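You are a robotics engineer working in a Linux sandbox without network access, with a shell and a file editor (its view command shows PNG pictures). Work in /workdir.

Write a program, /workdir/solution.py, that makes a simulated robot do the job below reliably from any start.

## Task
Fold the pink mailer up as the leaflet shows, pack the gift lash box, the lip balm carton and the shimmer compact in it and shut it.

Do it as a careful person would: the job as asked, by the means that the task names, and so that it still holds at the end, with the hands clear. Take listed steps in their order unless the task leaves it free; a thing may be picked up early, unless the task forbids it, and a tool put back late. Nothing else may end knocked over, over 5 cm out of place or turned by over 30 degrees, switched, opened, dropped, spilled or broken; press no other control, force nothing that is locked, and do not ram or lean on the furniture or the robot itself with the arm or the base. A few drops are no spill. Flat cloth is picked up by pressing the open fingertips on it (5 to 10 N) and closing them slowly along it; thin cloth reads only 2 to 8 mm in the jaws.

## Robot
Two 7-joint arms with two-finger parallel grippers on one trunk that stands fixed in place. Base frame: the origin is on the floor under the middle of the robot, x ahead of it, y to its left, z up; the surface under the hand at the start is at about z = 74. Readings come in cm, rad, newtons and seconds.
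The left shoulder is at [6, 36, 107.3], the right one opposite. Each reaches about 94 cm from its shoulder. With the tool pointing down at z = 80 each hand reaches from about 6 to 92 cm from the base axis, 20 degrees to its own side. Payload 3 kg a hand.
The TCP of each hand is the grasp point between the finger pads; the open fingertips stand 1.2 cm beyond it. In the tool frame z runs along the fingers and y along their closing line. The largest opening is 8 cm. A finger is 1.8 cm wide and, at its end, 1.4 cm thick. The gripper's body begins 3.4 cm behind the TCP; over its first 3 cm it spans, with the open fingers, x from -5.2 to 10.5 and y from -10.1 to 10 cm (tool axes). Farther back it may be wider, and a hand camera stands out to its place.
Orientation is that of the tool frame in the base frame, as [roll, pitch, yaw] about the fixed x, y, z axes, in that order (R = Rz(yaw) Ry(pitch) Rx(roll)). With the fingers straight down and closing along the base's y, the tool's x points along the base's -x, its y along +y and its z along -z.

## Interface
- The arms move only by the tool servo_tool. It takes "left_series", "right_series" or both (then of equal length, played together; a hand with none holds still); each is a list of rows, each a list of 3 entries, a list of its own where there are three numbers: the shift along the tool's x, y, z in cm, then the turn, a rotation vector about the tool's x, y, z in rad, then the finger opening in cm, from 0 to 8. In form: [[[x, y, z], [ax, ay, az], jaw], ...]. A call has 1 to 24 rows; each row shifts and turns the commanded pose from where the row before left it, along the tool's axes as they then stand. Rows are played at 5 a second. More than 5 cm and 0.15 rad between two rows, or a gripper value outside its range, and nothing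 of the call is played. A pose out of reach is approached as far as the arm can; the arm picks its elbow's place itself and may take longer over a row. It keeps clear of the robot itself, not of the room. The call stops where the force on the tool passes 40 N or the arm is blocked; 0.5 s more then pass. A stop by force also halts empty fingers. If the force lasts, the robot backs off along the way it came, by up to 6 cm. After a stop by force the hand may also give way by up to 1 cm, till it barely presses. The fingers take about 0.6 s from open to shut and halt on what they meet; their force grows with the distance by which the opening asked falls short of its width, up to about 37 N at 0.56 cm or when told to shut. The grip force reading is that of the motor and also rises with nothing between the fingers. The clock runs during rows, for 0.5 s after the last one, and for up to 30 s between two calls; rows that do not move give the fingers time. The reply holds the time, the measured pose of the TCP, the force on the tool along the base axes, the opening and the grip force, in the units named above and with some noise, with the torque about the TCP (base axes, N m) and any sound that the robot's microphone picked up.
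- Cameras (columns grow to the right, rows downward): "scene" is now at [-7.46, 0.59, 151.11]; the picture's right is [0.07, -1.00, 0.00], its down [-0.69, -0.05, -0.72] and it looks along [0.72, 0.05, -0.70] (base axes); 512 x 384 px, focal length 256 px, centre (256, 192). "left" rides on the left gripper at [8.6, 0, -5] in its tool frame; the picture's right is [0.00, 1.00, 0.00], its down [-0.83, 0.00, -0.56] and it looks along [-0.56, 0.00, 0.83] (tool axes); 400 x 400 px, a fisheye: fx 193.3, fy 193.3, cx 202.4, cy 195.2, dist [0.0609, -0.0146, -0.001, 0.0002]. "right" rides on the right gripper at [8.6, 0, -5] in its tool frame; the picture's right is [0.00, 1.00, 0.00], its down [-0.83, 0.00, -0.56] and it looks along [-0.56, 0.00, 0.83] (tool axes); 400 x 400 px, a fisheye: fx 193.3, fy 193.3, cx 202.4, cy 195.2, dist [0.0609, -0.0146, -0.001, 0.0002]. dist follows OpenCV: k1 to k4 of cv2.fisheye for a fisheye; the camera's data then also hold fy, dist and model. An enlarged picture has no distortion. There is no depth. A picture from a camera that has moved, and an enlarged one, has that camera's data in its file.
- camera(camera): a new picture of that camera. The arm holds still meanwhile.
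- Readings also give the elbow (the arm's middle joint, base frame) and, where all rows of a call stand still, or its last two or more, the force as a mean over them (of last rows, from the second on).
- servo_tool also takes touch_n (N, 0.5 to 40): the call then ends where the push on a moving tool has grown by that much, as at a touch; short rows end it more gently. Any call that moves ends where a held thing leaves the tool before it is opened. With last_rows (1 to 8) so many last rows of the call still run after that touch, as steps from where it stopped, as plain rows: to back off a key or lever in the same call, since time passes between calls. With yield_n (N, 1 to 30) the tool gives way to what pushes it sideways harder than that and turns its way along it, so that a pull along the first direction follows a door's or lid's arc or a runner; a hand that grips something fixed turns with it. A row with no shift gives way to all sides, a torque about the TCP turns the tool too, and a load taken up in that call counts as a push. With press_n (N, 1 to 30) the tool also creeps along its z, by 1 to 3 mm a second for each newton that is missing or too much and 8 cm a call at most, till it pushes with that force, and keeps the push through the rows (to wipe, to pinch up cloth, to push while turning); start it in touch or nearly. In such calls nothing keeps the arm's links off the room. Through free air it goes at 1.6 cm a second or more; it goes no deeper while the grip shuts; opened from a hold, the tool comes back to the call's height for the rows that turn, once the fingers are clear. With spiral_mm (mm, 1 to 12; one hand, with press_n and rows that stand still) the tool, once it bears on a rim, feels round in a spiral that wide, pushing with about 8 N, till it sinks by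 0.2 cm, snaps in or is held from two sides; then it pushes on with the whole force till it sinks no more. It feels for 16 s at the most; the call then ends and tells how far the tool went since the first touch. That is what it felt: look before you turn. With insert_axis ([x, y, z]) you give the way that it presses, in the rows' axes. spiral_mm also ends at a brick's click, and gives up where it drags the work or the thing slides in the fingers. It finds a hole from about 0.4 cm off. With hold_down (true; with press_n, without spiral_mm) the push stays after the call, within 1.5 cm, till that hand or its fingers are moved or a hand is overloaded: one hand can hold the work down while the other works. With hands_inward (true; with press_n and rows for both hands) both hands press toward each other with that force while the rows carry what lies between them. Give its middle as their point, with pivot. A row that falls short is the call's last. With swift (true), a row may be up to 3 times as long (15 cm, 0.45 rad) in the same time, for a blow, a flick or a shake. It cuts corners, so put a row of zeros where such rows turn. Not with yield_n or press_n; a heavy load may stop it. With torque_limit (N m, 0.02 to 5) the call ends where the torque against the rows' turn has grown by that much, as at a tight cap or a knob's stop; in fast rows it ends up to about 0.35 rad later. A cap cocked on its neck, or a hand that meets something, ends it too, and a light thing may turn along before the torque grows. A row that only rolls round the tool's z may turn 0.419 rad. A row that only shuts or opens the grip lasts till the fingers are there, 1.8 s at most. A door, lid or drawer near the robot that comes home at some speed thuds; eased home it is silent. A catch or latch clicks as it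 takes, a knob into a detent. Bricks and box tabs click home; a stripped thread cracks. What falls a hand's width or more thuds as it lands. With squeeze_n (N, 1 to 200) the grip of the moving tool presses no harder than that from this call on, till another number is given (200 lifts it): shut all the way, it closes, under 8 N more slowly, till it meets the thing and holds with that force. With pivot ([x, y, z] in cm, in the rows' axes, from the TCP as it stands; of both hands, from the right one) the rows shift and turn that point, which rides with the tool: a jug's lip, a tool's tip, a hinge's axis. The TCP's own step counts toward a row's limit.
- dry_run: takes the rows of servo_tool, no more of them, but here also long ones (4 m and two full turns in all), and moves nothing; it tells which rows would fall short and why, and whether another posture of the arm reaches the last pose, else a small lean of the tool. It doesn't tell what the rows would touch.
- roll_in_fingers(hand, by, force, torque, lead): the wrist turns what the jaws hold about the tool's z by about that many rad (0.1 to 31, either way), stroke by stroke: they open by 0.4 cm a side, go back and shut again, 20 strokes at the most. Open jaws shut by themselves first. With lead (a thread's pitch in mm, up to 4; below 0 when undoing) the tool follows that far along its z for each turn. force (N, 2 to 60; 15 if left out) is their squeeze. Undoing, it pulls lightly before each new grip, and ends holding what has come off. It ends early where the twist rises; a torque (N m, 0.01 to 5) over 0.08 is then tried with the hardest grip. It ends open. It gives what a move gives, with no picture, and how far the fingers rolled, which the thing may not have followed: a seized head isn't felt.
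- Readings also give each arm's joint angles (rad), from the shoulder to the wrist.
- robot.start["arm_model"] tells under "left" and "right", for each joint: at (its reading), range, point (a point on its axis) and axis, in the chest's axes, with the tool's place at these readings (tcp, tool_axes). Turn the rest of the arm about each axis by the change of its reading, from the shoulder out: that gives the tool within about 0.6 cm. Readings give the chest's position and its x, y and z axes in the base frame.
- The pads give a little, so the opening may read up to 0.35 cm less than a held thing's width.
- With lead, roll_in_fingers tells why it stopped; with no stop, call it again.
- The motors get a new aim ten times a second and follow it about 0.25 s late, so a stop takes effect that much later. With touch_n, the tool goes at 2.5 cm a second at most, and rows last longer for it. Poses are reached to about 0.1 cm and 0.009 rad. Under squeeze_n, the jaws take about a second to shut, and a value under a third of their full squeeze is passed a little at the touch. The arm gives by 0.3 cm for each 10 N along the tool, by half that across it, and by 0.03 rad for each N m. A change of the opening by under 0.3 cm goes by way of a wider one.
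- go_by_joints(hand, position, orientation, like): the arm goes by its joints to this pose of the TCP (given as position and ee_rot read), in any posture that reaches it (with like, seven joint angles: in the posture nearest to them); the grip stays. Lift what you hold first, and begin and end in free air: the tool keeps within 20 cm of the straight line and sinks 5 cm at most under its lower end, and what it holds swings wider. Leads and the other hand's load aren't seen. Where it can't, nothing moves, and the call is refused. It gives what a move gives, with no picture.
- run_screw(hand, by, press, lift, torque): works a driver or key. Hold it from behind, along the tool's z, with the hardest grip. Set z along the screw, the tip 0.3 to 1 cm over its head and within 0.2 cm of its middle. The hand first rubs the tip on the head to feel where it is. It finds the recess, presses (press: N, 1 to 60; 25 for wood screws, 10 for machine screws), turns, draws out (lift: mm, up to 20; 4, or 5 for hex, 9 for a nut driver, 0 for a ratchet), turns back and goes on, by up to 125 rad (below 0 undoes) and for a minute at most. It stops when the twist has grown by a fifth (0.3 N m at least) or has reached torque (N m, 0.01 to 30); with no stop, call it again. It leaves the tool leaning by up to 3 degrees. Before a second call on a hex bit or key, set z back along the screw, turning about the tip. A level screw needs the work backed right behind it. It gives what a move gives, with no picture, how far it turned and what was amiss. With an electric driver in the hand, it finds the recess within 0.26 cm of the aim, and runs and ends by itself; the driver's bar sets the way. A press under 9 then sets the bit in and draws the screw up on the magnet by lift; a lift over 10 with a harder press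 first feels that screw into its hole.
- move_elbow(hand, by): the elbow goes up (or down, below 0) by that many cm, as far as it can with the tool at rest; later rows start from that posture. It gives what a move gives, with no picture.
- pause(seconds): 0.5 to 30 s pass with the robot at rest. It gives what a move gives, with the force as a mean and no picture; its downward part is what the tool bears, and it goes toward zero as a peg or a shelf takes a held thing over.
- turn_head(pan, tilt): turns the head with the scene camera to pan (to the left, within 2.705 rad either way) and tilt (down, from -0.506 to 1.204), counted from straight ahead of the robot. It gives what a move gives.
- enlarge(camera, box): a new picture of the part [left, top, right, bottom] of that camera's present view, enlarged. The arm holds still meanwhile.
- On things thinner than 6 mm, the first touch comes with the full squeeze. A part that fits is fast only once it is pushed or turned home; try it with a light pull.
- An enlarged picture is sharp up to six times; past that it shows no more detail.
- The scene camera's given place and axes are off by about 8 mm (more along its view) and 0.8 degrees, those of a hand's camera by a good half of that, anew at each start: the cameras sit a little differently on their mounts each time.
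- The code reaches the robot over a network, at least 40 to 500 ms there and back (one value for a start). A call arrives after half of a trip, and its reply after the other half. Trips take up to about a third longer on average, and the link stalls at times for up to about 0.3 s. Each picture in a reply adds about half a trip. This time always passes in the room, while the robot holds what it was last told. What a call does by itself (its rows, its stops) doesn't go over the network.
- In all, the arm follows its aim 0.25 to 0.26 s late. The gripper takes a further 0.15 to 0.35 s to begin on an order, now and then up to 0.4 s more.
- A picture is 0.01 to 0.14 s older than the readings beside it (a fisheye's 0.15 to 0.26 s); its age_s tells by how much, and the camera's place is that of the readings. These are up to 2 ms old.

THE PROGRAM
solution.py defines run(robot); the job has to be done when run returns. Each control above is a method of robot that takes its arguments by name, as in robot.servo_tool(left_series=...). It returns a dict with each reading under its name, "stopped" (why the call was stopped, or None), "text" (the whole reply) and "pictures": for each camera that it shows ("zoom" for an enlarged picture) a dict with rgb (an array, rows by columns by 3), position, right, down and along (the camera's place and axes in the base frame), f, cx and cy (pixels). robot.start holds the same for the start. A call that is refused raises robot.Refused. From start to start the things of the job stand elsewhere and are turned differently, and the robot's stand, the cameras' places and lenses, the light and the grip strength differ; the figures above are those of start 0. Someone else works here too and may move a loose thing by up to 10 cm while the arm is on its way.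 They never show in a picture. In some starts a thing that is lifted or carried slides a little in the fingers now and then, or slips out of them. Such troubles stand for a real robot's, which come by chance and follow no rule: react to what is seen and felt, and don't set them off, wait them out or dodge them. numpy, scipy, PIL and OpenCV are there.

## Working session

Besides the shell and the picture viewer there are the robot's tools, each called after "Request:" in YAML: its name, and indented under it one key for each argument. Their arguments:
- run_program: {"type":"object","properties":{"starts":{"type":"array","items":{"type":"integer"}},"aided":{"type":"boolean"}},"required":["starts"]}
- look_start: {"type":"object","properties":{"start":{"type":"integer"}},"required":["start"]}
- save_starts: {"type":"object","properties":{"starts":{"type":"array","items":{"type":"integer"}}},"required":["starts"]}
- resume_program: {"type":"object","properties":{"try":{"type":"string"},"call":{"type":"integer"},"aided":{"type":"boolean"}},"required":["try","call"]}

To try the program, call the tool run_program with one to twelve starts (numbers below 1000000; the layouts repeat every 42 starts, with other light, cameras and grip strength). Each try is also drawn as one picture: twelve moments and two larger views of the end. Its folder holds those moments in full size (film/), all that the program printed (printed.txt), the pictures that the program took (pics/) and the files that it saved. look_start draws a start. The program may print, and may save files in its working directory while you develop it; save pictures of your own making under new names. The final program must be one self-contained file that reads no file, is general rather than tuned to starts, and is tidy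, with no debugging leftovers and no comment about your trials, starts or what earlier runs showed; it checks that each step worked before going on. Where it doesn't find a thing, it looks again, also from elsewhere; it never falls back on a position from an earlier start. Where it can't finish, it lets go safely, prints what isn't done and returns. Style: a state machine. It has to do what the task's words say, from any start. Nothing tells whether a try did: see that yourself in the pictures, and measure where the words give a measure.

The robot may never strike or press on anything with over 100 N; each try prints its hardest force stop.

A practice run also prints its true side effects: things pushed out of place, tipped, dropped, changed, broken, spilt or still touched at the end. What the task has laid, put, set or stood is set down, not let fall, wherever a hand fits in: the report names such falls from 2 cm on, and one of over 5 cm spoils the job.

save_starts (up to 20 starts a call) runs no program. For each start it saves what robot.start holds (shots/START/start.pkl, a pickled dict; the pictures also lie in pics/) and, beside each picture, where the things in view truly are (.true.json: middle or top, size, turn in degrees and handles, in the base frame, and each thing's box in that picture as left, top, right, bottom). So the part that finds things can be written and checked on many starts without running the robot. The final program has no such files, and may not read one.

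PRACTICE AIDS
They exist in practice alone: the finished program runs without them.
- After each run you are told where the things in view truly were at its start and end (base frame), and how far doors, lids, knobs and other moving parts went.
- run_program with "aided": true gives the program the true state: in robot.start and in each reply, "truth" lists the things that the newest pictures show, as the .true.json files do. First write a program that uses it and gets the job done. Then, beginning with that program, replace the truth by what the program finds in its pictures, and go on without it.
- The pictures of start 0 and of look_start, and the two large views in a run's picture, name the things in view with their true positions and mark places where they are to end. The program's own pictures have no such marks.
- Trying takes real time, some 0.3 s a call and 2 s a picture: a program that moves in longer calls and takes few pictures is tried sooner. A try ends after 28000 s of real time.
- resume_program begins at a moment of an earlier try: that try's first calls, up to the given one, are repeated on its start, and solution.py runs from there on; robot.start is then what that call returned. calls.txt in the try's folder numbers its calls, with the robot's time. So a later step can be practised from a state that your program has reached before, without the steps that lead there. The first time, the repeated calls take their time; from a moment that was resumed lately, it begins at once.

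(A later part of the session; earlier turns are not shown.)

Request:
run_program:
  starts: [1,9,16,26]
  aided: true

```text
start 1: the program ran to its end; ended at 249 s after 110 calls; force stops 0; side effects: none; picture: runs/054_start1/film.png
truly, at the start (base frame, cm): pink mailer middle [55.9, 10.0, 74.1], turned -86.0 degrees; gift lash box middle [69.8, -24.9, 75.4], turned -7.0 degrees; pink mailer inside top [56.3, 10.0, 74.3], turned -86.0 degrees; lip balm carton middle [61.1, -23.9, 75.4], turned -7.0 degrees; shimmer compact middle [52.4, -22.8, 75.4], turned -97.0 degrees; pink mailer left back ear middle [64.3, 23.5, 74.1], turned to 0.0 degrees (shut 90.0, open 0.0); pink mailer left lid wing middle [74.1, 23.0, 74.1], turned to 0.0 degrees (shut 90.0, open 0.0); pink mailer left outer wall middle [54.9, 23.4, 74.1], turned to 0.0 degrees (shut 90.0, open 0.0); pink mailer left wall top middle [54.6, 26.9, 74.1], turned to 0.0 degrees (shut 90.0, open 0.0); pink mailer left inner wall middle [54.4, 30.3, 74.1], turned to 0.0 degrees (shut 90.0, open 0.0); pink mailer back wall middle [65.5, 10.7, 74.1], turned to -0.0 degrees (shut 90.0, open 0.0); pink mailer lid middle [74.8, 11.5, 74.1], turned to 0.0 degrees (shut 90.0, open 0.0); gift board middle [61.1, -23.9, 74.3], turned -97.0 degrees; pink mailer left front ear middle [45.6, 22.1, 74.1], turned to -0.0 degrees (shut 90.0, open 0.0); pink mailer tuck flap middle [83.8, 12.2, 74.1], turned to -0.0 degrees (shut 90.0, open 0.0); pink mailer front wall middle [46.5, 9.2, 74.1], turned to 0.0 degrees (shut 90.0, open 0.0)
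truly, at the end (base frame, cm): pink mailer middle [38.8, 22.1, 74.1], turned -73.0 degrees; gift lash box middle [69.8, -24.9, 75.4], turned -7.0 degrees; pink mailer inside top [39.2, 22.2, 74.3], turned -73.0 degrees; lip balm carton middle [61.1, -23.9, 75.4], turned -7.0 degrees; shimmer compact middle [52.4, -22.8, 75.4], turned -97.0 degrees; pink mailer left lid wing middle [44.7, 35.9, 86.4], turned to 1.5 degrees (shut 90.0, open 0.0); pink mailer right inner wall middle [44.8, 2.6, 74.2], turned to 0.2 degrees (shut 90.0, open 0.0); pink mailer right front ear middle [34.7, 7.4, 76.6], turned to -0.1 degrees (shut 90.0, open 0.0); pink mailer right wall top middle [43.8, 5.8, 74.2], turned to -0.2 degrees (shut 90.0, open 0.0); pink mailer right lid wing middle [51.5, 13.9, 86.4], turned to 0.1 degrees (shut 90.0, open 0.0); pink mailer left back ear middle [42.0, 36.5, 77.1], turned to -0.2 degrees (shut 90.0, open 0.0); pink mailer right outer wall middle [42.8, 9.2, 74.2], turned to 0.0 degrees (shut 90.0, open 0.0); pink mailer left inner wall middle [32.9, 41.6, 74.2], turned to -0.0 degrees (shut 90.0, open 0.0); pink mailer right back ear middle [49.5, 11.9, 77.0], turned to -1.2 degrees (shut 90.0, open 0.0); pink mailer left wall top middle [33.9, 38.3, 74.2], turned to -0.0 degrees (shut 90.0, open 0.0); pink mailer left outer wall middle [34.9, 35.0, 74.2], turned to 0.0 degrees (shut 90.0, open 0.0)
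truly, parts that move: pink mailer left back ear turns from 90 (shut) to 0 (open) degrees: 0 at the start, -0.2 to 0.1 on the way, -0.2 at the end; pink mailer left lid wing turns from 90 (shut) to 0 (open) degrees: 0 at the start, 0 to 11.1 on the way, 1.5 at the end; pink mailer left outer wall turns from 90 (shut) to 0 (open) degrees: 0 at the start, 0 to 1.4 on the way, 0 at the end; pink mailer left wall top turns from 90 (shut) to 0 (open) degrees: 0 at the start, -0.1 to 0 on the way, -0 at the end; pink mailer left inner wall turns from 90 (shut) to 0 (open) degrees: 0 at the start, -0.1 to 0 on the way, -0 at the end; pink mailer back wall turns from 90 (shut) to 0 (open) degrees: -0 at the start, -0.1 to 132.7 on the way, 74.2 at the end; pink mailer lid turns from 90 (shut) to 0 (open) degrees: 0 at the start, 0 to 7.5 on the way, 1.2 at the end; pink mailer left front ear turns from 90 (shut) to 0 (open) degrees: -0 at the start, -0 to -0 on the way, -0 at the end

start 9: the program ran to its end; ended at 227 s after 109 calls; force stops 0; side effects: none; picture: runs/054_start9/film.png
truly, at the start (base frame, cm): pink mailer middle [59.0, -0.5, 74.1], turned -11.0 degrees; gift lash box middle [42.4, -34.1, 75.4], turned -79.0 degrees; pink mailer inside top [59.1, -0.1, 74.3], turned -11.0 degrees; lip balm carton middle [40.7, -25.5, 75.4], turned -79.0 degrees; shimmer compact middle [39.1, -16.8, 75.4], turned -169.0 degrees; gift board middle [40.7, -25.5, 74.3], turned -169.0 degrees; pink mailer back wall middle [60.9, 8.9, 74.1], turned to -0.0 degrees (shut 90.0, open 0.0); pink mailer left outer wall middle [45.8, 2.1, 74.1], turned to 0.0 degrees (shut 90.0, open 0.0); pink mailer left back ear middle [48.2, 11.3, 74.1], turned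 to 0.0 degrees (shut 90.0, open 0.0); pink mailer front wall middle [57.1, -9.9, 74.1], turned to 0.0 degrees (shut 90.0, open 0.0); pink mailer left wall top middle [42.3, 2.8, 74.1], turned to 0.0 degrees (shut 90.0, open 0.0); pink mailer lid middle [62.7, 18.0, 74.1], turned to 0.0 degrees (shut 90.0, open 0.0); pink mailer left front ear middle [44.5, -7.2, 74.1], turned to -0.0 degrees (shut 90.0, open 0.0); pink mailer right back ear middle [73.5, 6.2, 74.1], turned to 0.0 degrees (shut 90.0, open 0.0); pink mailer right outer wall middle [72.2, -3.2, 74.1], turned to 0.0 degrees (shut 90.0, open 0.0); pink mailer left lid wing middle [51.4, 20.5, 74.1], turned to 0.0 degrees (shut 90.0, open 0.0)
truly, at the end (base frame, cm): pink mailer middle [38.1, 21.8, 74.1], turned -71.0 degrees; gift lash box middle [42.4, -34.1, 75.4], turned -79.0 degrees; pink mailer inside top [38.5, 22.0, 74.3], turned -71.0 degrees; lip balm carton middle [40.7, -25.5, 75.4], turned -79.0 degrees; shimmer compact middle [39.1, -16.8, 75.4], turned -169.0 degrees; pink mailer left lid wing middle [43.8, 35.9, 86.3], turned to 1.5 degrees (shut 90.0, open 0.0); pink mailer right inner wall middle [44.6, 2.5, 74.2], turned to 0.1 degrees (shut 90.0, open 0.0); pink mailer right front ear middle [34.4, 7.0, 76.5], turned to -0.0 degrees (shut 90.0, open 0.0); pink mailer right wall top middle [43.5, 5.8, 74.2], turned to -0.1 degrees (shut 90.0, open 0.0); pink mailer right lid wing middle [51.2, 14.1, 86.3], turned to 0.1 degrees (shut 90.0, open 0.0); pink mailer left back ear middle [40.9, 36.4, 77.0], turned to 0.0 degrees (shut 90.0, open 0.0); pink mailer right outer wall middle [42.4, 9.1, 74.2], turned to 0.0 degrees (shut 90.0, open 0.0); pink mailer right back ear middle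 [49.2, 12.0, 77.0], turned to -1.2 degrees (shut 90.0, open 0.0); pink mailer left inner wall middle [31.6, 41.2, 74.2], turned to 0.0 degrees (shut 90.0, open 0.0); pink mailer left wall top middle [32.7, 37.9, 74.2], turned to 0.0 degrees (shut 90.0, open 0.0); pink mailer left outer wall middle [33.8, 34.6, 74.2], turned to 0.0 degrees (shut 90.0, open 0.0)
truly, parts that move: pink mailer back wall turns from 90 (shut) to 0 (open) degrees: -0 at the start, -0 to 131.4 on the way, 73.3 at the end; pink mailer left outer wall turns from 90 (shut) to 0 (open) degrees: 0 at the start, 0 to 0.8 on the way, 0 at the end; pink mailer left back ear turns from 90 (shut) to 0 (open) degrees: 0 at the start, 0 to 0.1 on the way, 0 at the end; pink mailer front wall turns from 90 (shut) to 0 (open) degrees: 0 at the start, 0 to 97 on the way, 50.8 at the end; pink mailer left wall top turns from 90 (shut) to 0 (open) degrees: 0 at the start, 0 to 0 on the way, 0 at the end; pink mailer lid turns from 90 (shut) to 0 (open) degrees: 0 at the start, 0 to 7.7 on the way, 1.2 at the end; pink mailer left front ear turns from 90 (shut) to 0 (open) degrees: -0 at the start, -0 to -0 on the way, -0 at the end; pink mailer right back ear turns from 90 (shut) to 0 (open) degrees: 0 at the start, -1.4 to 0.2 on the way, -1.2 at the end

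start 16: the program ran to its end; ended at 58 s after 35 calls; force stops 1, the hardest at 40 N; side effects: pr box is still touched; picture: runs/054_start16/film.png
truly, at the start (base frame, cm): pink mailer middle [40.1, 17.3, 74.1], turned -67.0 degrees; gift lash box middle [50.5, -17.9, 75.4], turned 64.0 degrees; pink mailer inside top [40.4, 17.4, 74.3], turned -67.0 degrees; lip balm carton middle [46.7, -25.8, 75.4], turned 64.0 degrees; shimmer compact middle [42.9, -33.8, 75.4], turned -26.0 degrees; pink mailer right back ear middle [53.7, 9.1, 74.1], turned to 0.0 degrees (shut 90.0, open 0.0); pink mailer right lid wing middle [62.1, 14.0, 74.1], turned to 0.0 degrees (shut 90.0, open 0.0); pink mailer back wall middle [48.9, 21.0, 74.1], turned to -0.0 degrees (shut 90.0, open 0.0); pink mailer right outer wall middle [45.3, 4.8, 74.1], turned to 0.0 degrees (shut 90.0, open 0.0); pink mailer right wall top middle [46.6, 1.6, 74.1], turned to 0.0 degrees (shut 90.0, open 0.0); pink mailer lid middle [57.5, 24.6, 74.1], turned to 0.0 degrees (shut 90.0, open 0.0); pink mailer right inner wall middle [47.9, -1.5, 74.1], turned to 0.0 degrees (shut 90.0, open 0.0); gift board middle [46.7, -25.8, 74.3], turned -26.0 degrees; pink mailer tuck flap middle [65.9, 28.1, 74.1], turned to -0.0 degrees (shut 90.0, open 0.0); pink mailer right front ear middle [36.3, 1.8, 74.1], turned to -0.0 degrees (shut 90.0, open 0.0); pink mailer front wall middle [31.3, 13.6, 74.1], turned to 0.0 degrees (shut 90.0, open 0.0)
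truly, at the end (base frame, cm): pink mailer middle [40.1, 17.3, 74.1], turned -67.0 degrees; gift lash box middle [50.5, -17.9, 75.4], turned 64.0 degrees; pink mailer inside top [40.4, 17.4, 74.3], turned -67.0 degrees; lip balm carton middle [46.7, -25.8, 75.4], turned 64.0 degrees; shimmer compact middle [42.9, -33.8, 75.4], turned -26.0 degrees; pink mailer front wall middle [31.3, 13.6, 74.2], turned to 0.0 degrees (shut 90.0, open 0.0); pink mailer back wall middle [48.9, 21.0, 74.1], turned to 0.0 degrees (shut 90.0, open 0.0); pink mailer right front ear middle [36.3, 1.8, 74.2], turned to 0.0 degrees (shut 90.0, open 0.0); pink mailer left outer wall middle [34.9, 29.7, 74.2], turned to 0.0 degrees (shut 90.0, open 0.0); pink mailer left back ear middle [43.8, 32.8, 74.2], turned to 0.0 degrees (shut 90.0, open 0.0); pink mailer left wall top middle [33.5, 33.0, 74.2], turned to -0.0 degrees (shut 90.0, open 0.0); pink mailer right outer wall middle [45.2, 4.8, 74.2], turned to 0.0 degrees (shut 90.0, open 0.0); pink mailer left front ear middle [26.4, 25.5, 74.2], turned to 0.0 degrees (shut 90.0, open 0.0); pink mailer lid middle [57.5, 24.6, 74.2], turned to 0.0 degrees (shut 90.0, open 0.0); pink mailer right back ear middle [53.7, 9.0, 74.2], turned to 0.0 degrees (shut 90.0, open 0.0); pink mailer left inner wall middle [32.2, 36.1, 74.2], turned to -0.0 degrees (shut 90.0, open 0.0)
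truly, parts that move: pink mailer right back ear turns from 90 (shut) to 0 (open) degrees: 0 at the start, 0 to 0 on the way, 0 at the end; pink mailer right lid wing turns from 90 (shut) to 0 (open) degrees: 0 at the start, 0 to 0 on the way, 0 at the end; pink mailer back wall turns from 90 (shut) to 0 (open) degrees: -0 at the start, -0 to -0 on the way, 0 at the end; pink mailer right outer wall turns from 90 (shut) to 0 (open) degrees: 0 at the start, 0 to 0 on the way, 0 at the end; pink mailer right wall top turns from 90 (shut) to 0 (open) degrees: 0 at the start, 0 to 0 on the way, 0 at the end; pink mailer lid turns from 90 (shut) to 0 (open) degrees: 0 at the start, 0 to 0 on the way, 0 at the end; pink mailer right inner wall turns from 90 (shut) to 0 (open) degrees: 0 at the start, 0 to 0 on the way, 0 at the end; pink mailer tuck flap turns from 90 (shut) to 0 (open) degrees: -0 at the start, -0 to -0 on the way, -0 at the end

start 26: the program ran to its end; ended at 251 s after 109 calls; force stops 0; side effects: none; picture: runs/054_start26/film.png
truly, at the start (base frame, cm): pink mailer middle [55.2, 11.2, 74.1], turned 28.0 degrees; gift lash box middle [46.1, -14.5, 75.4], turned 111.0 degrees; pink mailer inside top [55.1, 11.5, 74.3], turned 28.0 degrees; lip balm carton middle [49.3, -22.7, 75.4], turned 111.0 degrees; shimmer compact middle [52.5, -30.9, 75.4], turned 21.0 degrees; pink mailer right outer wall middle [67.2, 17.5, 74.1], turned to 0.0 degrees (shut 90.0, open 0.0); pink mailer right wall top middle [70.3, 19.1, 74.1], turned to 0.0 degrees (shut 90.0, open 0.0); pink mailer right back ear middle [62.2, 25.5, 74.1], turned to 0.0 degrees (shut 90.0, open 0.0); pink mailer right inner wall middle [73.3, 20.7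, 74.1], turned to 0.0 degrees (shut 90.0, open 0.0); pink mailer right front ear middle [71.0, 8.9, 74.1], turned to -0.0 degrees (shut 90.0, open 0.0); gift board middle [49.3, -22.7, 74.3], turned 21.0 degrees; pink mailer back wall middle [50.8, 19.6, 74.1], turned to -0.0 degrees (shut 90.0, open 0.0); mailer leaflet middle [91.2, 12.1, 87.3], turned -98.0 degrees; pink mailer right lid wing middle [56.6, 33.4, 74.1], turned to 0.0 degrees (shut 90.0, open 0.0); pink mailer front wall middle [59.7, 2.8, 74.1], turned to 0.0 degrees (shut 90.0, open 0.0); pink mailer lid middle [46.4, 27.9, 74.1], turned to 0.0 degrees (shut 90.0, open 0.0)
truly, at the end (base frame, cm): pink mailer middle [39.4, 22.3, 74.1], turned -74.0 degrees; gift lash box middle [46.1, -14.5, 75.4], turned 111.0 degrees; pink mailer inside top [39.8, 22.4, 74.3], turned -74.0 degrees; lip balm carton middle [49.3, -22.7, 75.4], turned 111.0 degrees; shimmer compact middle [52.5, -30.9, 75.4], turned 21.0 degrees; pink mailer left lid wing middle [45.7, 36.1, 86.4], turned to 1.5 degrees (shut 90.0, open 0.0); pink mailer right inner wall middle [44.9, 2.7, 74.2], turned to 0.1 degrees (shut 90.0, open 0.0); pink mailer right front ear middle [35.0, 7.7, 76.5], turned to -0.0 degrees (shut 90.0, open 0.0); pink mailer right wall top middle [44.0, 6.0, 74.2], turned to -0.1 degrees (shut 90.0, open 0.0); pink mailer left back ear middle [43.0, 36.7, 77.1], turned to -0.0 degrees (shut 90.0, open 0.0); pink mailer right lid wing middle [52.0, 13.8, 86.4], turned to 0.3 degrees (shut 90.0, open 0.0); pink mailer left inner wall middle [34.0, 42.0, 74.2], turned to 0.0 degrees (shut 90.0, open 0.0); pink mailer right outer wall middle [43.1, 9.3, 74.2], turned to 0.0 degrees (shut 90.0, open 0.0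); pink mailer right back ear middle [49.9, 11.9, 77.0], turned to -1.1 degrees (shut 90.0, open 0.0); pink mailer left wall top middle [34.9, 38.7, 74.2], turned to -0.0 degrees (shut 90.0, open 0.0); pink mailer left outer wall middle [35.8, 35.3, 74.2], turned to 0.0 degrees (shut 90.0, open 0.0)
truly, parts that move: pink mailer right outer wall turns from 90 (shut) to 0 (open) degrees: 0 at the start, 0 to 1.4 on the way, 0 at the end; pink mailer right wall top turns from 90 (shut) to 0 (open) degrees: 0 at the start, -0.4 to 0.1 on the way, -0.1 at the end; pink mailer right back ear turns from 90 (shut) to 0 (open) degrees: 0 at the start, -1.2 to 0.5 on the way, -1.1 at the end; pink mailer right inner wall turns from 90 (shut) to 0 (open) degrees: 0 at the start, 0 to 0.4 on the way, 0.1 at the end; pink mailer right front ear turns from 90 (shut) to 0 (open) degrees: -0 at the start, -0 to -0 on the way, -0 at the end; pink mailer back wall turns from 90 (shut) to 0 (open) degrees: -0 at the start, -0 to 131.9 on the way, 73.9 at the end; pink mailer right lid wing turns from 90 (shut) to 0 (open) degrees: 0 at the start, 0 to 0.3 on the way, 0.3 at the end; pink mailer front wall turns from 90 (shut) to 0 (open) degrees: 0 at the start, 0 to 99.3 on the way, 52.5 at the end
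```

```bash
cd /workdir && wc -l src/*.py && cat /tmp/g1.txt | tail -40 && cat /tmp/g2.txt | tail -40
```

```text
  194 src/a_base.py
  268 src/b_vision.py
   99 src/c_table.py
  174 src/d_arms.py
  191 src/e_poses.py
  108 src/f_plan.py
  549 src/g_job.py
 1583 total
1 -135 43,3:e3g6 43,15:e3g7 43,27:e3g4 52,3:e1g9 52,15:e2g9 52,27:e2g7 62,3:e6g12 62,15:e40g10 62,27:e44g9
1 -120 43,3:e3g4 43,15:e1g6 43,27:e1 52,3:e1g5 52,15:e1g7 52,27:e1g7 62,3:e40g10 62,15:e46g2 62,27:g11
1 -105 43,3:e4g1 43,15:e1 43,27:ok 52,3:g2 52,15:g5 52,27:ok 62,3:ok 62,15:g6 62,27:g8
1 -92 43,3:e4 43,15:ok 43,27:ok 52,3:ok 52,15:ok 52,27:ok 62,3:ok 62,15:g2 62,27:ok
1 -75 43,3:e1 43,15:ok 43,27:ok 52,3:ok 52,15:ok 52,27:ok 62,3:ok 62,15:ok 62,27:ok
1 -45 43,3:ok 43,15:ok 43,27:ok 52,3:ok 52,15:ok 52,27:ok 62,3:ok 62,15:ok 62,27:ok
1 0 43,3:ok 43,15:ok 43,27:ok 52,3:ok 52,15:ok 52,27:ok 62,3:ok 62,15:ok 62,27:ok
1 30 43,3:e4 43,15:e5 43,27:ok 52,3:e5 52,15:ok 52,27:ok 62,3:e8 62,15:e43 62,27:e27
-1 -165 43,3:ok 43,15:e16 43,27:e19 52,3:ok 52,15:e11 52,27:ok 62,3:ok 62,15:ok 62,27:ok
-1 -150 43,3:ok 43,15:e10 43,27:ok 52,3:ok 52,15:ok 52,27:ok 62,3:ok 62,15:ok 62,27:ok
-1 -135 43,3:ok 43,15:e10 43,27:ok 52,3:ok 52,15:ok 52,27:ok 62,3:ok 62,15:ok 62,27:e58
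-1 -120 43,3:ok 43,15:e10 43,27:e8 52,3:ok 52,15:ok 52,27:ok 62,3:ok 62,15:ok 62,27:e44
-1 -105 43,3:e3 43,15:e13 43,27:e17 52,3:ok 52,15:ok 52,27:ok 62,3:ok 62,15:ok 62,27:e46
-1 -95 43,3:e6 43,15:e20 43,27:e27 52,3:ok 52,15:ok 52,27:ok 62,3:ok 62,15:ok 62,27:e6
```

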